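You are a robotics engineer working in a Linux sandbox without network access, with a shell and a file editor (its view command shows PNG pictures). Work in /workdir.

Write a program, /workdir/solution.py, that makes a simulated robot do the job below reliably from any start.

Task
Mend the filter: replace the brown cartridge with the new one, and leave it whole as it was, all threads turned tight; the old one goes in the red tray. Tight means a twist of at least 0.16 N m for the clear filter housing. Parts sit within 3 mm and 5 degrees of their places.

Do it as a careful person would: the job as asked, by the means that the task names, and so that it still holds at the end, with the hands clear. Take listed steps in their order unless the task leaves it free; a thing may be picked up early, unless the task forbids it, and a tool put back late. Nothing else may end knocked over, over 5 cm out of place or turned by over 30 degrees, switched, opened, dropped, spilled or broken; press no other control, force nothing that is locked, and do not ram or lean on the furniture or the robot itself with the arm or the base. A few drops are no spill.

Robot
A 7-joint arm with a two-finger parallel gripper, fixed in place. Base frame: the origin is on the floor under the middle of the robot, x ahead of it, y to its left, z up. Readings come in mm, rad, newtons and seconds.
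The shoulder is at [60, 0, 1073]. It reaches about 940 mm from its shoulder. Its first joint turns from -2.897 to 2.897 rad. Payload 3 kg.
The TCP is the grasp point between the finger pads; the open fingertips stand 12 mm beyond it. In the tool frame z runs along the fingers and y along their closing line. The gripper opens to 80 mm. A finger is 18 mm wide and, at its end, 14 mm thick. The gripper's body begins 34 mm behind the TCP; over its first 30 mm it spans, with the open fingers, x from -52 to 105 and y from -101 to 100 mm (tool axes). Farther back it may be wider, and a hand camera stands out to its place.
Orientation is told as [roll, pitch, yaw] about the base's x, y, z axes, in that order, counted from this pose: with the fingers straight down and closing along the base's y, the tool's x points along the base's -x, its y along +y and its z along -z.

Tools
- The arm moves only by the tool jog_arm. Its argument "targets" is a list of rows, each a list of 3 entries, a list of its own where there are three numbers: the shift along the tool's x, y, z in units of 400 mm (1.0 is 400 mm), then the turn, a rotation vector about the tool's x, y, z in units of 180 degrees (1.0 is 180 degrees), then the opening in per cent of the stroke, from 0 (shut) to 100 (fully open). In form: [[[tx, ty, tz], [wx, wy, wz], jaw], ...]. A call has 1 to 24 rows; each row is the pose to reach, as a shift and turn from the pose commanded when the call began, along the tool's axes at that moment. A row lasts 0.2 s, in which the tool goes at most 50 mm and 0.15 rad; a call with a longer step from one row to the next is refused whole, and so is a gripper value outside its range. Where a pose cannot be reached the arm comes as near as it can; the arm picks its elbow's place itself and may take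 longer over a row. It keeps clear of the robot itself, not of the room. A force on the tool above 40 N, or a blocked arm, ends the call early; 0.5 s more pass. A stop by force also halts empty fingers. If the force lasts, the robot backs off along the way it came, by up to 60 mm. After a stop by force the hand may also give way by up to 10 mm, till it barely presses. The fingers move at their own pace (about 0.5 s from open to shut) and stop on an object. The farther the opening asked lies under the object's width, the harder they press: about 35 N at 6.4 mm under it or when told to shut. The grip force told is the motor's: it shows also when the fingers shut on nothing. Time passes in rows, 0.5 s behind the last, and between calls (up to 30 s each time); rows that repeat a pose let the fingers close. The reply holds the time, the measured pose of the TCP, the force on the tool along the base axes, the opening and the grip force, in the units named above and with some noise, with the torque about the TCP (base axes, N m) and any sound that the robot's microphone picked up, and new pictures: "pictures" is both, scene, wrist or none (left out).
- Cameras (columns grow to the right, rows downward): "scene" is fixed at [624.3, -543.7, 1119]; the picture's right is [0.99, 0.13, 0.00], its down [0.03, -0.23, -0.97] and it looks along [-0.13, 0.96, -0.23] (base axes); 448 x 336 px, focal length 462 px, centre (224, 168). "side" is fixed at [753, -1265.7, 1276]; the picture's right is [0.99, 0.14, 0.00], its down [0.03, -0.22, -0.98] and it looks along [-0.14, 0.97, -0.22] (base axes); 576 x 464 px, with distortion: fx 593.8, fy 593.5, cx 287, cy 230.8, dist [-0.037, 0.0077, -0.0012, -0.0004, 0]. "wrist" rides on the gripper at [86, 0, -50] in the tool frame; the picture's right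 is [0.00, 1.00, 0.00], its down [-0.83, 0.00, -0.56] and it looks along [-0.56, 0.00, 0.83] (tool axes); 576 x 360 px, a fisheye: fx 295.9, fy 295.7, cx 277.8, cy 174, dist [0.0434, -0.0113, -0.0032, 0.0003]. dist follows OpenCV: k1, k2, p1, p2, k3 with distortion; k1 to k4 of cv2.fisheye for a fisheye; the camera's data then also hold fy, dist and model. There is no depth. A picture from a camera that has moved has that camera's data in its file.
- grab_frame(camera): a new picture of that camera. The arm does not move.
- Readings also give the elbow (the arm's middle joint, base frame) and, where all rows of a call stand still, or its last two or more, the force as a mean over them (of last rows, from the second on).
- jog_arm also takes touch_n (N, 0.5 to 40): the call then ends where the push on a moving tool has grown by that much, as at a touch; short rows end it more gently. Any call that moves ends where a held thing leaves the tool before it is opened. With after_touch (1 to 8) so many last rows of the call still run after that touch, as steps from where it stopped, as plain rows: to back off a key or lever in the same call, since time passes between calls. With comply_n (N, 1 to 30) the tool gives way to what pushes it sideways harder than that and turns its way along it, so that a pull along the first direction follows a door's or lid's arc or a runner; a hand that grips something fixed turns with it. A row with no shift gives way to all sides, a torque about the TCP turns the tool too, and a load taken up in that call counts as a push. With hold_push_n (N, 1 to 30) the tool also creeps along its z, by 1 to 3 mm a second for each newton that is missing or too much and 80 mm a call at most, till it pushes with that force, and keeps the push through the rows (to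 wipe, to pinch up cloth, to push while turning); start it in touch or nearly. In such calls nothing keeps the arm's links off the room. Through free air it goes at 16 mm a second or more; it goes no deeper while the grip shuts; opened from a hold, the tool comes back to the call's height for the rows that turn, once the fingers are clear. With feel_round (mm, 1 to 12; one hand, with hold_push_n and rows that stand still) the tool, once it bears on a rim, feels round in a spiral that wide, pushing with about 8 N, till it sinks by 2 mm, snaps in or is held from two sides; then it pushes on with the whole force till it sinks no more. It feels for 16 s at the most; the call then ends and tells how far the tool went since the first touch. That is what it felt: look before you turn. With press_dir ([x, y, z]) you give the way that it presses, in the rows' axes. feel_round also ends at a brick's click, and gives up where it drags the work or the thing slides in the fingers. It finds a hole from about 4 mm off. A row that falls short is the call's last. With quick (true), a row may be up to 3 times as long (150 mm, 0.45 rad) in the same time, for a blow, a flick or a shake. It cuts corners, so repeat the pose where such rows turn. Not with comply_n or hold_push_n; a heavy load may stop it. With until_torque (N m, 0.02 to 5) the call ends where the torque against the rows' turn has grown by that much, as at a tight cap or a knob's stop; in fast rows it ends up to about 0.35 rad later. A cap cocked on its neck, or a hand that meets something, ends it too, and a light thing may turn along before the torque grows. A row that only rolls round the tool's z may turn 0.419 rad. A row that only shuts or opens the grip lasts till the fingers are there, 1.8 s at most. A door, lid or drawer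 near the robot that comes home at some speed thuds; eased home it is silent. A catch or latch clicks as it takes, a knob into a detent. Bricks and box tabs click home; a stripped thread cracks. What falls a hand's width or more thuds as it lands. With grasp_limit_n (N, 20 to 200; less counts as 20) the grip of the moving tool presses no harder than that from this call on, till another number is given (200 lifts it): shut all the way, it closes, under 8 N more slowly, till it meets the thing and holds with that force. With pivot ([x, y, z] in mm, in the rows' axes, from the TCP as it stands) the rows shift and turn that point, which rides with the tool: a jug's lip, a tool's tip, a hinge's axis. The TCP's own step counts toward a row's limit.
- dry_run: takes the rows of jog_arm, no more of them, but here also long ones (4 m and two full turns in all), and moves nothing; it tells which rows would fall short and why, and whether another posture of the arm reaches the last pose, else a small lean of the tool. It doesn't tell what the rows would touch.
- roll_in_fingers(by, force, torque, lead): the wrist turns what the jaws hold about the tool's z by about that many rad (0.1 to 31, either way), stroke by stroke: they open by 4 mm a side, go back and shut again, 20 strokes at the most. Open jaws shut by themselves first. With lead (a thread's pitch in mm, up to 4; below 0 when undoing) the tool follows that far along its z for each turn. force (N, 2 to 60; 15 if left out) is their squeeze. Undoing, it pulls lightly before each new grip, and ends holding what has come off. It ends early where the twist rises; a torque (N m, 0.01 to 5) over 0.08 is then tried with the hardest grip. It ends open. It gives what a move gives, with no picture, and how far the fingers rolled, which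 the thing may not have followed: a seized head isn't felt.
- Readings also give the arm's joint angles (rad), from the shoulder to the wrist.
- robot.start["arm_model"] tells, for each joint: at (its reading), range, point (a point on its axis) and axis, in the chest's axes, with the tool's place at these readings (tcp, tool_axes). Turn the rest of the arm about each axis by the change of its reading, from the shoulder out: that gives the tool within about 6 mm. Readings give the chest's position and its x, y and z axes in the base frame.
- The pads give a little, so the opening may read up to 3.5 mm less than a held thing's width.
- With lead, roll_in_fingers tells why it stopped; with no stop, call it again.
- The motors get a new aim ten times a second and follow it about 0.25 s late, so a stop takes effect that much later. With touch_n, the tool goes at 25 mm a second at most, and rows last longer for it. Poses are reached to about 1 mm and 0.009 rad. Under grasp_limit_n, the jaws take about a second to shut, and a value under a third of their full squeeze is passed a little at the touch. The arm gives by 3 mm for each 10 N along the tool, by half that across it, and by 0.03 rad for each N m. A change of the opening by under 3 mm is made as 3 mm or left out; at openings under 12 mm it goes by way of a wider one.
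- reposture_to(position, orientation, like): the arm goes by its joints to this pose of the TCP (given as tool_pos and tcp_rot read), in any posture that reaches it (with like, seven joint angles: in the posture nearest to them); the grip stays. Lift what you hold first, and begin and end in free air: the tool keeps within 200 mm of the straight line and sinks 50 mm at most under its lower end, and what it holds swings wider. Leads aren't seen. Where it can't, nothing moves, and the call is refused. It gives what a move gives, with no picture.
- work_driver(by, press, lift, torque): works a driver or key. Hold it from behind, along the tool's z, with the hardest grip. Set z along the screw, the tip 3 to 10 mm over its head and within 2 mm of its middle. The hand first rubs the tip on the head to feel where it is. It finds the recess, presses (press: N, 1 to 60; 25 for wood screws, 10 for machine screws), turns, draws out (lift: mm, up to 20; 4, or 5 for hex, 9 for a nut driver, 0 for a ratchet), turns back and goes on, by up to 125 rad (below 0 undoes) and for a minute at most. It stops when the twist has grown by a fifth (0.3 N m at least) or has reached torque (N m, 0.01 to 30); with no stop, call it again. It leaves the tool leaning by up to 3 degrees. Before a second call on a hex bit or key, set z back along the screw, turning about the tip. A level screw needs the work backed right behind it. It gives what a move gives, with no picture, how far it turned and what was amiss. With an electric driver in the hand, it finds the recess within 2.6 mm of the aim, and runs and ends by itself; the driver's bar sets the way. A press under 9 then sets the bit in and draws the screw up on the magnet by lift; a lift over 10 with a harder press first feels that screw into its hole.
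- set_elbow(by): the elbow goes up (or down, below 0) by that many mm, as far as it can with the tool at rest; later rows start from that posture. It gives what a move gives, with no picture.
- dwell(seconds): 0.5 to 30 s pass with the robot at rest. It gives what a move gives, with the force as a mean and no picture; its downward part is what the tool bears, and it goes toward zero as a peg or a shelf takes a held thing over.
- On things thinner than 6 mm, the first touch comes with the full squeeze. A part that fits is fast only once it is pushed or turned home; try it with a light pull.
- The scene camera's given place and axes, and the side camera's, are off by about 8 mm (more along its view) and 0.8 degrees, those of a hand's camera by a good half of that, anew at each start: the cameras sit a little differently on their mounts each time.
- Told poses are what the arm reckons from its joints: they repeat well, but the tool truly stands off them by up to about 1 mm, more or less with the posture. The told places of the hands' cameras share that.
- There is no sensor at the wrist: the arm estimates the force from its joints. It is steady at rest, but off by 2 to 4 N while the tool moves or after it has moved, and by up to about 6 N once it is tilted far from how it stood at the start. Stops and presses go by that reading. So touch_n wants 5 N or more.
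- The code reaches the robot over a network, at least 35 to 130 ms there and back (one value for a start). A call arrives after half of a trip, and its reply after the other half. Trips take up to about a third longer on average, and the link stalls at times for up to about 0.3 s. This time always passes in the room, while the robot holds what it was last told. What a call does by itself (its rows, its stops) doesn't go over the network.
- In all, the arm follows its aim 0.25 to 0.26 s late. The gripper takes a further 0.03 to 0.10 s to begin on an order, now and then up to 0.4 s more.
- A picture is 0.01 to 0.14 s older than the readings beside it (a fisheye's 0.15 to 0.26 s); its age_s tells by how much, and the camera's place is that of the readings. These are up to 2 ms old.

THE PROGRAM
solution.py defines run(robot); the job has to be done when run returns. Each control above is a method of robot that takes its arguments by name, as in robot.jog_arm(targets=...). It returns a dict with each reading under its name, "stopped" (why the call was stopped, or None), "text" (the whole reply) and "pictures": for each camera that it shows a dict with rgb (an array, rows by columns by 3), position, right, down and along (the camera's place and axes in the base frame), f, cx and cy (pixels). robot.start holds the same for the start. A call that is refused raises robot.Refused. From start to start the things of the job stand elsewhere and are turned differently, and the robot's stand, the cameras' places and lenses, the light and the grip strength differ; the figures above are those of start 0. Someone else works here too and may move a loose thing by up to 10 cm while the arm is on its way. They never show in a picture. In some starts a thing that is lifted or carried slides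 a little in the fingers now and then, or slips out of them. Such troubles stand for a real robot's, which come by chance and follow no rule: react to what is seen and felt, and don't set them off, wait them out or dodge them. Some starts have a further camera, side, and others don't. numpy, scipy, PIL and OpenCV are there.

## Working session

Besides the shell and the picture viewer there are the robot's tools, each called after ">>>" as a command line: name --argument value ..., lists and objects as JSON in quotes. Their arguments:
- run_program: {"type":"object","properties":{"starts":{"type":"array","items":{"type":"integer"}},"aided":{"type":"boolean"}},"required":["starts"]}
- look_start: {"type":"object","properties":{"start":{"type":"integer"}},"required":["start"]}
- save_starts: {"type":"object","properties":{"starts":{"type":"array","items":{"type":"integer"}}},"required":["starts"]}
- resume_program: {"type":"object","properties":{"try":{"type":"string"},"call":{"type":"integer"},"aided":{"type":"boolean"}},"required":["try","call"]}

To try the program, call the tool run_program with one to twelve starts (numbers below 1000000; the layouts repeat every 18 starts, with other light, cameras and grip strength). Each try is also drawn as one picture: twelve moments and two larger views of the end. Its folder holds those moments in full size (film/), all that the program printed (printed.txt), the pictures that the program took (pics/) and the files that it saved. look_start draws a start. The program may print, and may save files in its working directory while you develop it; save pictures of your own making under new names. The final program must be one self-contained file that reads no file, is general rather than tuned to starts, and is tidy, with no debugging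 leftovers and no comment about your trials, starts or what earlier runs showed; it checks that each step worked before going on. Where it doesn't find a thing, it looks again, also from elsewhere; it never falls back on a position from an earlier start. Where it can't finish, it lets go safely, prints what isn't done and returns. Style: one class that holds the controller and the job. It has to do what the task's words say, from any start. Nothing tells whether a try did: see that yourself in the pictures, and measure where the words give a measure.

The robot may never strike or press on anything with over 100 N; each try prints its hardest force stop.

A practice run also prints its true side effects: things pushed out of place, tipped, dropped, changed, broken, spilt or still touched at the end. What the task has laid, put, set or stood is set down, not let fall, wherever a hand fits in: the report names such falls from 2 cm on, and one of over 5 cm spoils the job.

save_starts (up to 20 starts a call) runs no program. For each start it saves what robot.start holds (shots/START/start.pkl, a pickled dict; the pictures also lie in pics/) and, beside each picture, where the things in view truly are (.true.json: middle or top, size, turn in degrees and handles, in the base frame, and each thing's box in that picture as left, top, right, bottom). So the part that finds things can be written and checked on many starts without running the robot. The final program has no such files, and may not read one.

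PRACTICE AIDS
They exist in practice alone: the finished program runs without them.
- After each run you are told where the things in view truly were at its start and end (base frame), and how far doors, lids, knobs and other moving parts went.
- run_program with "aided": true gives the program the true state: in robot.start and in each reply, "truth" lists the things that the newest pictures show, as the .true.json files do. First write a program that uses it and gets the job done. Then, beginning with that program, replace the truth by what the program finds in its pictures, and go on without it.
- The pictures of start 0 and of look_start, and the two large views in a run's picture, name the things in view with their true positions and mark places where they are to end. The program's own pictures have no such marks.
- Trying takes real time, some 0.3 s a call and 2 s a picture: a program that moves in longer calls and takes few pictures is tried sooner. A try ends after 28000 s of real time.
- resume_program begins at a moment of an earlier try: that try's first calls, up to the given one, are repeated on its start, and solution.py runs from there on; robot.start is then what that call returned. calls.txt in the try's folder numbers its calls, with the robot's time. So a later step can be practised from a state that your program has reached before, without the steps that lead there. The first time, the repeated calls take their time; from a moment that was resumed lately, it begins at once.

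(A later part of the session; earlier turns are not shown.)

>>> run_program --starts '[17,110,111,113,118,121,122,123,124,125,126,127]' --aided true

```text
start 17: the program ran to its end; ended at 419 s after 241 calls; force stops 0; side effects: none; picture: runs/026_start17/film.png
truly, at the start (base frame, mm): new cartridge middle [547.0, 690.0, 789.0], turned -65.0 degrees; clear filter housing middle [612.0, 506.0, 830.0], turned -45.0 degrees; brown cartridge middle [612.0, 506.0, 823.0], turned -45.0 degrees; red tray top [757.0, 368.0, 742.0], turned -45.0 degrees
truly, at the end (base frame, mm): new cartridge middle [611.0, 507.0, 823.0], turned -63.0 degrees; clear filter housing middle [610.0, 507.0, 830.0], turned -8.0 degrees; brown cartridge middle [754.0, 366.0, 762.0], turned -90.0 degrees; red tray top [756.0, 368.0, 742.0], turned -45.0 degrees; filter foot middle [623.0, 501.0, 771.0], turned -45.0 degrees; blue filter mat middle [615.0, 509.0, 734.0], turned -45.0 degrees
FAULT ('old', 9)
DROP brown cartridge [ 25.52 -24.69  82.38]
Setback: the brown cartridge slipped out of the fingers.
The filter is mended.
END t=419 calls=241 pics=32 cpu=17

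start 110: the program ran to its end; ended at 410 s after 243 calls; force stops 0; side effects: none; picture: runs/026_start110/film.png
truly, at the start (base frame, mm): new cartridge middle [470.0, 681.0, 789.0], turned -107.0 degrees; clear filter housing middle [576.0, 470.0, 830.0], turned -45.0 degrees; brown cartridge middle [576.0, 470.0, 823.0], turned -45.0 degrees; red tray top [721.0, 332.0, 742.0], turned -45.0 degrees; filter foot middle [588.0, 464.0, 771.0], turned -45.0 degrees; blue filter mat middle [580.0, 474.0, 734.0], turned -45.0 degrees
truly, at the end (base frame, mm): new cartridge middle [580.0, 481.0, 823.0], turned -110.0 degrees; clear filter housing middle [580.0, 481.0, 830.0], turned 5.0 degrees; brown cartridge middle [730.0, 317.0, 762.0], turned -180.0 degrees; red tray top [724.0, 329.0, 742.0], turned -44.0 degrees; filter foot middle [593.0, 477.0, 771.0], turned -36.0 degrees; blue filter mat middle [580.0, 474.0, 734.0], turned -45.0 degrees
FAULT ('old', 8)
DROP brown cartridge [ 16.81 -14.84  81.79]
Setback: the brown cartridge slipped out of the fingers.
The filter is mended.
END t=410 calls=243 pics=32 cpu=15

start 111: the program ran to its end; ended at 433 s after 258 calls; force stops 0; side effects: none; picture: runs/026_start111/film.png
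truly, at the start (base frame, mm): new cartridge middle [504.0, 514.0, 789.0], turned 59.0 degrees; clear filter housing middle [612.0, 435.0, 830.0], turned -45.0 degrees; brown cartridge middle [612.0, 435.0, 823.0], turned -45.0 degrees; red tray top [757.0, 297.0, 742.0], turned -45.0 degrees
truly, at the end (base frame, mm): new cartridge middle [613.0, 436.0, 823.0], turned 63.0 degrees; clear filter housing middle [613.0, 436.0, 830.0], turned 0.0 degrees; brown cartridge middle [756.0, 296.0, 793.0], turned -46.0 degrees; red tray top [757.0, 297.0, 742.0], turned -45.0 degrees; filter foot middle [625.0, 430.0, 771.0], turned -45.0 degrees; blue filter mat middle [616.0, 439.0, 734.0], turned -45.0 degrees
FAULT ('housing off', 25)
DROP housing [-44.9   68.32 130.54]
Setback: the housing slipped out of the fingers.
The filter is mended.
END t=433 calls=258 pics=36 cpu=23

start 113: the program ran to its end; ended at 373 s after 224 calls; force stops 0; side effects: none; picture: runs/026_start113/film.png
truly, at the start (base frame, mm): new cartridge middle [381.0, 586.0, 789.0], turned -99.0 degrees; clear filter housing middle [541.0, 435.0, 830.0], turned -45.0 degrees; brown cartridge middle [541.0, 435.0, 823.0], turned -45.0 degrees; red tray top [686.0, 297.0, 742.0], turned -45.0 degrees
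truly, at the end (base frame, mm): new cartridge middle [541.0, 435.0, 823.0], turned -104.0 degrees; clear filter housing middle [540.0, 434.0, 830.0], turned 5.0 degrees; brown cartridge middle [684.0, 295.0, 793.0], turned -47.0 degrees; red tray top [686.0, 297.0, 742.0], turned -45.0 degrees; filter foot middle [552.0, 428.0, 771.0], turned -46.0 degrees; blue filter mat middle [544.0, 438.0, 734.0], turned -45.0 degrees
truly, parts that move: pizza box lid flap turns from 90 (shut) to 0 (open) degrees: 0 at the start, 0 to 0 on the way, 0 at the end
FAULT ('new', 6)
DROP new cartridge [-152.31  143.39   23.97]
The filter is mended.
END t=373 calls=224 pics=28 cpu=15

start 118: the program ran to its end; ended at 483 s after 280 calls; force stops 0; side effects: none; picture: runs/026_start118/film.png
truly, at the start (base frame, mm): new cartridge middle [288.0, 578.0, 789.0], turned -26.0 degrees; clear filter housing middle [470.0, 506.0, 830.0], turned -45.0 degrees; brown cartridge middle [470.0, 506.0, 823.0], turned -45.0 degrees; red tray top [615.0, 368.0, 742.0], turned -45.0 degrees; filter foot middle [482.0, 500.0, 771.0], turned -45.0 degrees; red tray middle [615.0, 368.0, 753.0], turned -45.0 degrees; blue filter mat middle [474.0, 509.0, 734.0], turned -45.0 degrees
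truly, at the end (base frame, mm): new cartridge middle [471.0, 507.0, 823.0], turned -30.0 degrees; clear filter housing middle [471.0, 507.0, 830.0], turned -24.0 degrees; brown cartridge middle [617.0, 369.0, 793.0], turned -48.0 degrees; red tray top [616.0, 368.0, 742.0], turned -45.0 degrees; filter foot middle [483.0, 501.0, 771.0], turned -45.0 degrees; blue filter mat middle [474.0, 510.0, 734.0], turned -45.0 degrees
truly, parts that move: pizza box lid turns from 90 (shut) to 0 (open) degrees: 0 at the start, 0 to 0 on the way, 0 at the end; pizza box lid flap turns from 90 (shut) to 0 (open) degrees: 0 at the start, 0 to 0 on the way, 0 at the end
FAULT ('housing off', 27)
DROP housing [-42.25  67.32  96.74]
Setback: the housing slipped out of the fingers.
Setback: the hand met something on its way to the housing.
The filter is mended.
END t=483 calls=280 pics=40 cpu=28

start 121: the program ran to its end; ended at 1143 s after 598 calls; force stops 0; side effects: tap filter housing on the floor; picture: runs/026_start121/film.png
truly, at the start (base frame, mm): new cartridge middle [359.0, 557.0, 750.0], turned 128.0 degrees; clear filter housing middle [647.0, 470.0, 830.0], turned -45.0 degrees; brown cartridge middle [647.0, 470.0, 823.0], turned -45.0 degrees; red tray top [792.0, 332.0, 742.0], turned -45.0 degrees
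truly, at the end (base frame, mm): new cartridge middle [646.0, 471.0, 823.0], turned -81.0 degrees; clear filter housing middle [616.0, 288.0, 29.0], turned -129.0 degrees; brown cartridge middle [791.0, 332.0, 793.0], turned -44.0 degrees; red tray top [792.0, 332.0, 742.0], turned -45.0 degrees; red tray middle [792.0, 332.0, 753.0], turned -45.0 degrees; filter foot middle [659.0, 464.0, 771.0], turned -45.0 degrees; blue filter mat middle [650.0, 474.0, 734.0], turned -45.0 degrees
FAULT ('housing off', 30)
DROP housing [-67.23  46.04  61.55]
Setback: the housing slipped out of the fingers.
Setback: the housing is not where it was.
Setback: the housing is not where it was.
Setback: the new cartridge slipped out of the fingers.
Setback: the new cartridge slipped out of the fingers.
Setback: the housing is not where it was.
Setback: the new cartridge slipped out of the fingers.
Setback: the new cartridge slipped out of the fingers.
Setback: the housing is not where it was.
Setback: the housing is not where it was.
Setback: the housing is not where it was.
Setback: the housing is not where it was.
Setback: the fingers missed the housing.
Setback: the fingers missed the housing.
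Not done: screw the housing on tight.
END t=1143 calls=598 pics=143 cpu=229

start 122: the program ran to its end; ended at 453 s after 265 calls; force stops 0; side effects: none; picture: runs/026_start122/film.png
truly, at the start (base frame, mm): new cartridge middle [548.0, 141.0, 750.0], turned -89.0 degrees; clear filter housing middle [690.0, -75.0, 830.0], turned -90.0 degrees; brown cartridge middle [690.0, -75.0, 823.0], turned -90.0 degrees; red tray top [695.0, -275.0, 742.0], turned -90.0 degrees
truly, at the end (base frame, mm): new cartridge middle [692.0, -76.0, 823.0], turned -149.0 degrees; clear filter housing middle [692.0, -76.0, 830.0], turned -82.0 degrees; brown cartridge middle [694.0, -278.0, 793.0], turned -92.0 degrees; red tray top [696.0, -275.0, 742.0], turned -90.0 degrees; filter foot middle [696.0, -88.0, 771.0], turned -91.0 degrees; blue filter mat middle [696.0, -75.0, 734.0], turned -90.0 degrees
FAULT ('housing on', 12)
DROP housing [ 29.66 106.71  39.91]
Setback: the housing slipped out of the fingers.
The filter is mended.
END t=453 calls=265 pics=37 cpu=24

start 123: the program ran to its end; ended at 414 s after 239 calls; force stops 0; side effects: none; picture: runs/026_start123/film.png
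truly, at the start (base frame, mm): new cartridge middle [503.0, 474.0, 789.0], turned 140.0 degrees; clear filter housing middle [541.0, 364.0, 830.0], turned -45.0 degrees; brown cartridge middle [541.0, 364.0, 823.0], turned -45.0 degrees; red tray top [686.0, 226.0, 742.0], turned -45.0 degrees; red tray middle [686.0, 226.0, 753.0], turned -45.0 degrees; filter foot middle [553.0, 358.0, 771.0], turned -45.0 degrees
truly, at the end (base frame, mm): new cartridge middle [542.0, 366.0, 823.0], turned 131.0 degrees; clear filter housing middle [542.0, 366.0, 830.0], turned -69.0 degrees; brown cartridge middle [686.0, 228.0, 793.0], turned -48.0 degrees; red tray top [686.0, 227.0, 742.0], turned -45.0 degrees; filter foot middle [554.0, 361.0, 771.0], turned -45.0 degrees; blue filter mat middle [545.0, 369.0, 734.0], turned -45.0 degrees
FAULT ('housing off', 20)
DROP housing [-44.51  51.73 153.65]
Setback: the housing slipped out of the fingers.
The filter is mended.
END t=414 calls=239 pics=33 cpu=22

start 124: the program ran to its end; ended at 410 s after 244 calls; force stops 0; side effects: none; picture: runs/026_start124/film.png
truly, at the start (base frame, mm): new cartridge middle [366.0, 436.0, 789.0], turned -103.0 degrees; clear filter housing middle [506.0, 400.0, 830.0], turned -45.0 degrees; brown cartridge middle [506.0, 400.0, 823.0], turned -45.0 degrees; red tray top [651.0, 262.0, 742.0], turned -45.0 degrees; red tray middle [651.0, 262.0, 753.0], turned -45.0 degrees
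truly, at the end (base frame, mm): new cartridge middle [504.0, 399.0, 823.0], turned -102.0 degrees; clear filter housing middle [504.0, 399.0, 830.0], turned -8.0 degrees; brown cartridge middle [649.0, 261.0, 793.0], turned -49.0 degrees; red tray top [650.0, 262.0, 742.0], turned -45.0 degrees; filter foot middle [517.0, 393.0, 771.0], turned -46.0 degrees; blue filter mat middle [509.0, 403.0, 734.0], turned -45.0 degrees
FAULT ('housing on', 9)
DROP housing [-58.5  103.1   31.44]
Setback: the housing slipped out of the fingers.
The filter is mended.
END t=410 calls=244 pics=34 cpu=23

start 125: the program ran to its end; ended at 404 s after 230 calls; force stops 0; side effects: none; picture: runs/026_start125/film.png
truly, at the start (base frame, mm): new cartridge middle [547.0, 690.0, 789.0], turned -65.0 degrees; clear filter housing middle [612.0, 506.0, 830.0], turned -45.0 degrees; brown cartridge middle [612.0, 506.0, 823.0], turned -45.0 degrees; red tray top [757.0, 368.0, 742.0], turned -45.0 degrees
truly, at the end (base frame, mm): new cartridge middle [612.0, 505.0, 823.0], turned -71.0 degrees; clear filter housing middle [612.0, 505.0, 830.0], turned 16.0 degrees; brown cartridge middle [757.0, 367.0, 793.0], turned -46.0 degrees; red tray top [757.0, 367.0, 742.0], turned -45.0 degrees; filter foot middle [624.0, 499.0, 771.0], turned -45.0 degrees; blue filter mat middle [615.0, 509.0, 734.0], turned -45.0 degrees
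FAULT ('new', 14)
DROP new cartridge [-35.57 100.34  39.45]
Setback: the new cartridge slipped out of the fingers.
The filter is mended.
END t=404 calls=230 pics=34 cpu=18

start 126: the program ran to its end; ended at 422 s after 242 calls; force stops 0; side effects: none; picture: runs/026_start126/film.png
truly, at the start (base frame, mm): new cartridge middle [469.0, 448.0, 789.0], turned -9.0 degrees; clear filter housing middle [541.0, 364.0, 830.0], turned -45.0 degrees; brown cartridge middle [541.0, 364.0, 823.0], turned -45.0 degrees; red tray top [686.0, 226.0, 742.0], turned -45.0 degrees; filter foot middle [553.0, 358.0, 771.0], turned -45.0 degrees; blue filter mat middle [544.0, 368.0, 734.0], turned -45.0 degrees; red tray middle [686.0, 226.0, 753.0], turned -45.0 degrees
truly, at the end (base frame, mm): new cartridge middle [539.0, 364.0, 823.0], turned -20.0 degrees; clear filter housing middle [539.0, 364.0, 830.0], turned 40.0 degrees; brown cartridge middle [684.0, 226.0, 793.0], turned -45.0 degrees; red tray top [685.0, 226.0, 742.0], turned -45.0 degrees; filter foot middle [552.0, 358.0, 771.0], turned -45.0 degrees; blue filter mat middle [544.0, 368.0, 734.0], turned -45.0 degrees
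FAULT ('housing off', 13)
DROP housing [-17.96  15.   162.54]
Setback: the housing slipped out of the fingers.
The filter is mended.
END t=422 calls=242 pics=33 cpu=23

start 127: the program ran to its end; ended at 415 s after 246 calls; force stops 0; side effects: none; picture: runs/026_start127/film.png
truly, at the start (base frame, mm): new cartridge middle [586.0, 578.0, 789.0], turned -11.0 degrees; clear filter housing middle [682.0, 435.0, 830.0], turned -45.0 degrees; brown cartridge middle [682.0, 435.0, 823.0], turned -45.0 degrees; red tray top [827.0, 297.0, 742.0], turned -45.0 degrees
truly, at the end (base frame, mm): new cartridge middle [681.0, 435.0, 823.0], turned -10.0 degrees; clear filter housing middle [681.0, 435.0, 830.0], turned 8.0 degrees; brown cartridge middle [826.0, 296.0, 793.0], turned -58.0 degrees; red tray top [827.0, 297.0, 742.0], turned -45.0 degrees; filter foot middle [693.0, 429.0, 771.0], turned -46.0 degrees; blue filter mat middle [685.0, 438.0, 734.0], turned -45.0 degrees
FAULT ('housing on', 11)
DROP housing [-213.24  154.77   32.29]
Setback: the housing slipped out of the fingers.
The filter is mended.
END t=415 calls=246 pics=34 cpu=22
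```

```bash
cd /workdir && grep -v "^  #" runs/026_start121/trace.txt | grep -v "note True p[0-9]* \(foot\|tray\|brown\)" | cut -c1-190 | sed -n '/DROP/,$p' | head -75; grep -B4 "new cartridge slipped" runs/026_start121/trace.txt | cut -c1-200; sed -n '/DROP/,/fit_part new/p' runs/026_start110/trace.txt | cut -c1-200 | tail -32
```

```text
!! DROP housing [-67.23  46.04  61.55]
!! Setback: the housing slipped out of the fingers.
> review cpu 13
> locate housing cpu 13
   note False p14 housing [601.2  456.62 828.48] [0. 0. 1.] 0.36 true [616.0, 288.0, 29.0] tilt 90 yaw -129.0
   note False p14 new cartridge [434.7  598.29 790.15] [0. 0. 1.] 0.23 true [398.0, 663.0, 754.0] tilt 95 yaw 50.0
> locate new cartridge cpu 19
   note True p14 new cartridge [395.88 664.39 752.84] [-0.78  0.62 -0.08] 0.81 true [398.0, 663.0, 754.0] tilt 95 yaw 50.0
> locate housing cpu 22
   note True p17 housing [1117.22  317.95  779.74] [0.4  0.9  0.16] 0.63 true [616.0, 288.0, 29.0] tilt 90 yaw -129.0
> tell_ends housing cpu 28
   note False p18 housing [1119.31  316.4   782.43] [0.43 0.89 0.15] 0.18 true [616.0, 288.0, 29.0] tilt 90 yaw -129.0
!! Setback: the housing is not where it was.
> review cpu 28
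   note False p21 housing [1117.75  316.63  781.97] [0.45 0.89 0.08] 0.25 true [616.0, 288.0, 29.0] tilt 90 yaw -129.0
> locate housing cpu 29
   note False p21 housing [618.72 437.1  828.52] [0. 0. 1.] 0.37 true [616.0, 288.0, 29.0] tilt 90 yaw -129.0
   note True p21 new cartridge [396.18 663.76 753.99] [-0.78  0.62 -0.08] 0.83 true [398.0, 663.0, 754.0] tilt 95 yaw 50.0
> locate housing cpu 35
   note True p24 housing [1107.71  321.93  775.67] [0.36 0.93 0.07] 0.56 true [616.0, 288.0, 29.0] tilt 90 yaw -129.0
> tell_ends housing cpu 42
   note False p25 housing [1107.38  320.07  777.1 ] [0.27 0.96 0.1 ] 0.07 true [616.0, 288.0, 29.0] tilt 90 yaw -129.0
!! Setback: the housing is not where it was.
> review cpu 42
   note False p28 housing [1109.94  321.99  776.67] [0.3  0.95 0.04] 0.21 true [616.0, 288.0, 29.0] tilt 90 yaw -129.0
> locate housing cpu 43
   note False p28 housing [628.43 427.44 828.5 ] [0. 0. 1.] 0.39 true [616.0, 288.0, 29.0] tilt 90 yaw -129.0
   note True p28 new cartridge [395.88 664.3  753.51] [-0.78  0.62 -0.08] 0.78 true [398.0, 663.0, 754.0] tilt 95 yaw 50.0
> locate housing cpu 49
   note False p31 housing [899.44 100.07 765.51] [-0.77  0.64 -0.05] 0.46 true [616.0, 288.0, 29.0] tilt 90 yaw -129.0
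> locate housing cpu 55
   note False p34 housing [663.53 419.31 828.68] [0. 0. 1.] 0.41 true [616.0, 288.0, 29.0] tilt 90 yaw -129.0
> tell_ends new cartridge cpu 61
   note True p35 new cartridge [396.15 663.87 753.07] [-0.78  0.62 -0.1 ] 0.70 true [398.0, 663.0, 754.0] tilt 95 yaw 50.0
   ends new cartridge [396.15 663.87 753.07] [-0.78  0.62 -0.1 ] 0.70 true [398.0, 663.0, 754.0] tilt 95 yaw 50.0
> stand_up new cartridge cpu 61
> approach new cartridge cpu 62
   note True p36 new cartridge [396.88 663.59 755.85] [-0.78  0.62 -0.08] 0.81 true [398.0, 663.0, 754.0] tilt 95 yaw 50.0
> carry cpu 63
   held p37 new cartridge [51.3  -0.51 -0.71] [-1.    0.    0.08] -> [51.3  -0.51 -0.71] [-1.    0.    0.08] [520.75 584.99 783.86] true [522.0, 584.0, 782.0] tilt 90 yaw 149.0
   lowered 2.3
   note True p38 new cartridge [520.1  584.99 759.3 ] [-0.5  -0.86  0.01] 0.82 true [521.0, 584.0, 758.0] tilt 90 yaw 150.0
> stand_up new cartridge cpu 63
> approach new cartridge cpu 63
   note True p39 new cartridge [519.24 583.69 758.72] [-0.5  -0.86  0.02] 1.00 true [521.0, 584.0, 758.0] tilt 90 yaw 150.0
> carry cpu 64
!! Setback: the new cartridge slipped out of the fingers.
> review cpu 64
> locate housing cpu 64
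   note False p42 housing [621.06 435.04 828.49] [0. 0. 1.] 0.37 true [616.0, 288.0, 29.0] tilt 90 yaw -129.0
> locate new cartridge cpu 69
   note True p42 new cartridge [490.86 608.85 757.28] [-0.39  0.92  0.01] 0.92 true [493.0, 609.0, 758.0] tilt 90 yaw 23.0
> locate housing cpu 72
   note True p45 housing [876.59  82.01 779.08] [0.88 0.46 0.09] 0.56 true [616.0, 288.0, 29.0] tilt 90 yaw -129.0
> tell_ends housing cpu 78
   note True p46 housing [886.75  51.12 776.38] [ 0.72  0.69 -0.03] 0.54 true [616.0, 288.0, 29.0] tilt 90 yaw -129.0
   ends housing [886.75  51.12 776.38] [-0.72 -0.69  0.03] 0.00 true [616.0, 288.0, 29.0] tilt 90 yaw -129.0
> tell_ends new cartridge cpu 78
   note True p47 new cartridge [491.63 607.63 757.52] [-0.38  0.92 -0.02] 0.70 true [493.0, 609.0, 758.0] tilt 90 yaw 23.0
   ends new cartridge [491.63 607.63 757.52] [-0.38  0.92 -0.02] 0.70 true [493.0, 609.0, 758.0] tilt 90 yaw 23.0
> stand_up new cartridge cpu 78
> approach new cartridge cpu 80
   note True p48 new cartridge [491.23 608.42 759.75] [-0.39  0.92  0.  ] 0.85 true [493.0, 609.0, 758.0] tilt 90 yaw 23.0
> carry cpu 80
   held p49 new cartridge [51.4  -0.15  3.21] [-1.  0. -0.] -> [51.4  -0.15  3.21] [-1.  0. -0.] [520.49 584.57 784.35] true [521.0, 584.0, 783.0] tilt 90 yaw 140.0
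   lowered 1.0
   note True p50 new cartridge [528.77 577.2  759.3 ] [-0.63 -0.77  0.01] 0.73 true [530.0, 576.0, 758.0] tilt 90 yaw 141.0
> stand_up new cartridge cpu 80
> approach new cartridge cpu 81
   note True p51 new cartridge [527.99 575.87 759.13] [-0.63 -0.77  0.01] 1.00 true [530.0, 576.0, 758.0] tilt 90 yaw 141.0
> carry cpu 81
!! Setback: the new cartridge slipped out of the fingers.
> review cpu 81
   note False p54 housing [884.87  49.44 776.07] [-0.78 -0.62  0.11] 0.36 true [616.0, 288.0, 29.0] tilt 90 yaw -129.0
> locate housing cpu 82
> carry cpu 64
  #193 t374.0 n22  [504.1, 565.2, 826.5] [-0.005, 0.198, -2.876] F [1.4, 0.2, -2.4] Tz 0.08 w 38.0 q7 -2.09  
  #194 t379.0 n22  [501.1, 574.7, 850.5] [0.006, -0.483, 2.063] F [1.0, -0.1, -1.2] Tz -0.06 w 38.0 q7 -1.41  
  #195 t379.9 n11  [500.2, 576.7, 849.9] [-0.005, -0.62, 1.806] F [0.8, 1.7, 1.2] Tz 0.07 w 0.0 q7 -1.35 stopped in row 3: the held thing left the tool; the commande 
!! Setback: the new cartridge slipped out of the fingers.
--
  #245 t469.3 n3  [510.6, 554.3, 762.6] [0.004, 0.602, -2.255] F [1.0, -0.5, 1.3] Tz -0.12 w 38.0 q7 -1.80  
> carry cpu 81
  #246 t474.5 n22  [507.6, 562.1, 826.3] [0.0, 0.164, -3.058] F [1.1, 0.2, -1.4] Tz 0.01 w 38.0 q7 -1.92  
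  #247 t477.0 n22  [505.0, 567.2, 834.8] [0.002, -0.138, 2.676] F [1.4, -0.3, 0.0] Tz 0.07 w 0.0 q7 -1.64 stopped in row 9: the held thing left the tool; the commande 
!! Setback: the new cartridge slipped out of the fingers.
--
  #305 t591.6 n10 {'touch_n': 9} [474.2, 571.9, 762.3] [-0.002, 0.597, 2.913] F [0.1, -0.1, -2.4] Tz 0.13 w 63.8 q7 -1.08  
  #306 t593.0 n3  [474.3, 572.0, 762.5] [-0.002, 0.597, 2.913] F [0.1, -0.1, -2.0] Tz 0.11 w 38.5 q7 -1.08  
> carry cpu 110
  #307 t598.0 n22  [489.3, 568.6, 826.9] [0.001, 0.112, 2.351] F [-0.8, -0.2, -0.7] Tz 0.0 w 0.0 q7 -1.12 stopped in row 22: the held thing left the tool; the command 
!! Setback: the new cartridge slipped out of the fingers.
--
  #341 t665.6 n9 {'touch_n': 9} [448.4, 596.8, 762.5] [-0.002, 0.801, 2.473] F [-0.8, -0.7, -2.6] Tz 0.14 w 63.8 q7 -0.89  
  #342 t667.0 n3  [448.3, 596.9, 762.7] [-0.002, 0.799, 2.473] F [-0.8, 0.0, -3.3] Tz 0.08 w 38.6 q7 -0.89  
> carry cpu 126
  #343 t669.3 n22  [451.8, 594.6, 807.7] [-0.003, 0.695, 2.403] F [-0.4, 0.6, -1.9] Tz 0.1 w 0.0 q7 -0.93 stopped in row 9: the held thing left the tool; the commande 
!! Setback: the new cartridge slipped out of the fingers.
   note True p15 tray [722.75 329.39 768.31] [0.69 0.72 0.  ] 0.91 true [724.0, 329.0, 753.0] tilt 0 yaw -44.0
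   note True p15 housing [426.65 566.6  807.76] [0. 0. 1.] 0.83 true [428.0, 565.0, 807.0] tilt 0 yaw 21.0
   note True p15 new cartridge [469.17 682.56 790.19] [0. 0. 1.] 0.87 true [470.0, 681.0, 789.0] tilt 0 yaw -106.0
> locate brown cartridge cpu 11
   note True p15 brown cartridge [669.87 446.83 763.95] [-0.4   0.91  0.13] 0.92 true [670.0, 445.0, 764.0] tilt 97 yaw -154.0
> bin_old cpu 13
> approach brown cartridge cpu 13
  #101 t183.5 n22  [657.4, 437.0, 934.0] [0.002, -0.415, 1.873] F [1.7, 1.5, 0.1] Tz 0.22 w 63.9 q7 -1.37  
  #102 t185.5 n7  [676.6, 431.4, 820.0] [-0.003, -0.447, 1.99] F [0.3, -1.1, -0.2] Tz 0.1 w 63.9 q7 -1.55  
  #103 t186.3 n1  [676.5, 431.4, 820.1] [-0.003, -0.447, 1.99] F [0.2, -1.1, -0.2] Tz 0.11 w 63.9 q7 -1.55  
  #104 pic 16
   note True p16 brown cartridge [664.95 455.35 765.48] [-0.4   0.92  0.07] 0.79 true [670.0, 445.0, 764.0] tilt 97 yaw -154.0
  #105 t187.5 n2  [671.4, 440.7, 807.6] [-0.003, -0.447, 1.99] F [2.6, -0.7, -0.7] Tz 0.11 w 63.9 q7 -1.54  
  #106 t190.1 n10 {'touch_n': 9} [671.5, 440.5, 766.8] [0.005, -0.45, 1.986] F [0.2, -0.3, 0.4] Tz 0.08 w 63.9 q7 -1.56  
  #107 t191.5 n3  [671.6, 440.4, 766.9] [0.005, -0.448, 1.985] F [0.4, -0.4, 0.4] Tz 0.09 w 38.2 q7 -1.56  
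> carry tray cpu 13
  #108 t196.6 n22  [699.3, 371.4, 827.3] [-0.005, -0.415, 1.778] F [1.1, -0.8, -0.6] Tz 0.27 w 38.1 q7 -1.44  
  #109 t199.0 n9  [723.9, 312.9, 816.6] [0.002, -0.372, 1.59] F [1.2, 0.5, -0.2] Tz 0.09 w 38.1 q7 -1.33  
  #110 t199.8 n1  [723.8, 313.1, 816.3] [0.002, -0.372, 1.59] F [1.3, 0.6, -0.2] Tz 0.11 w 38.1 q7 -1.33  
  #111 pic 17
   held p17 brown cartridge [ 33.78   0.46 -10.52] [-0.93 -0.01  0.37] -> [ 27.12   0.6  -20.29] [-0.81 -0.    0.58] [723.09 330.37 812.66] true [724.0, 318.0, 812.0] tilt 71 yaw 176.0
   note True p17 tray [722.01 328.7  768.3 ] [0.7  0.72 0.  ] 1.00 true [724.0, 329.0, 753.0] tilt 0 yaw -44.0
  #112 t201.3 n3  [723.0, 310.4, 813.4] [-0.002, -0.623, 1.594] F [1.4, 1.0, -1.5] Tz 0.23 w 38.1 q7 -1.58  
  #113 t204.3 n12 {'touch_n': 7} [722.8, 311.2, 769.9] [-0.003, -0.621, 1.594] F [0.4, 1.3, -0.7] Tz -0.05 w 38.1 q7 -1.61  
  #114 t205.9 n22 {'touch_n': 6} [723.0, 311.8, 768.0] [-0.003, -0.632, 1.597] F [1.4, 0.0, -0.1] Tz 0.09 w 38.1 q7 -1.62 stopped in row 5: the force on the tool changed by as much a 
   lowered 6.2
  #115 t207.3 n3  [723.2, 310.8, 768.1] [-0.003, -0.623, 1.597] F [0.5, 0.9, -1.5] Tz 0.02 w 64.0 q7 -1.61  
  #116 t208.7 n4  [723.1, 311.4, 822.8] [0.007, -0.625, 1.59] F [1.3, -0.4, -1.6] Tz 0.16 w 64.0 q7 -1.57  
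  #117 t209.5 n1  [723.1, 311.4, 822.6] [0.005, -0.625, 1.59] F [1.2, -0.4, -1.7] Tz 0.13 w 64.0 q7 -1.57  
  #118 pic 18
   note True p18 brown cartridge [730.03 323.36 762.84] [-0.01  1.   -0.03] 0.77 true [731.0, 317.0, 762.0] tilt 90 yaw -180.0
> fit_part new cartridge cpu 13
```

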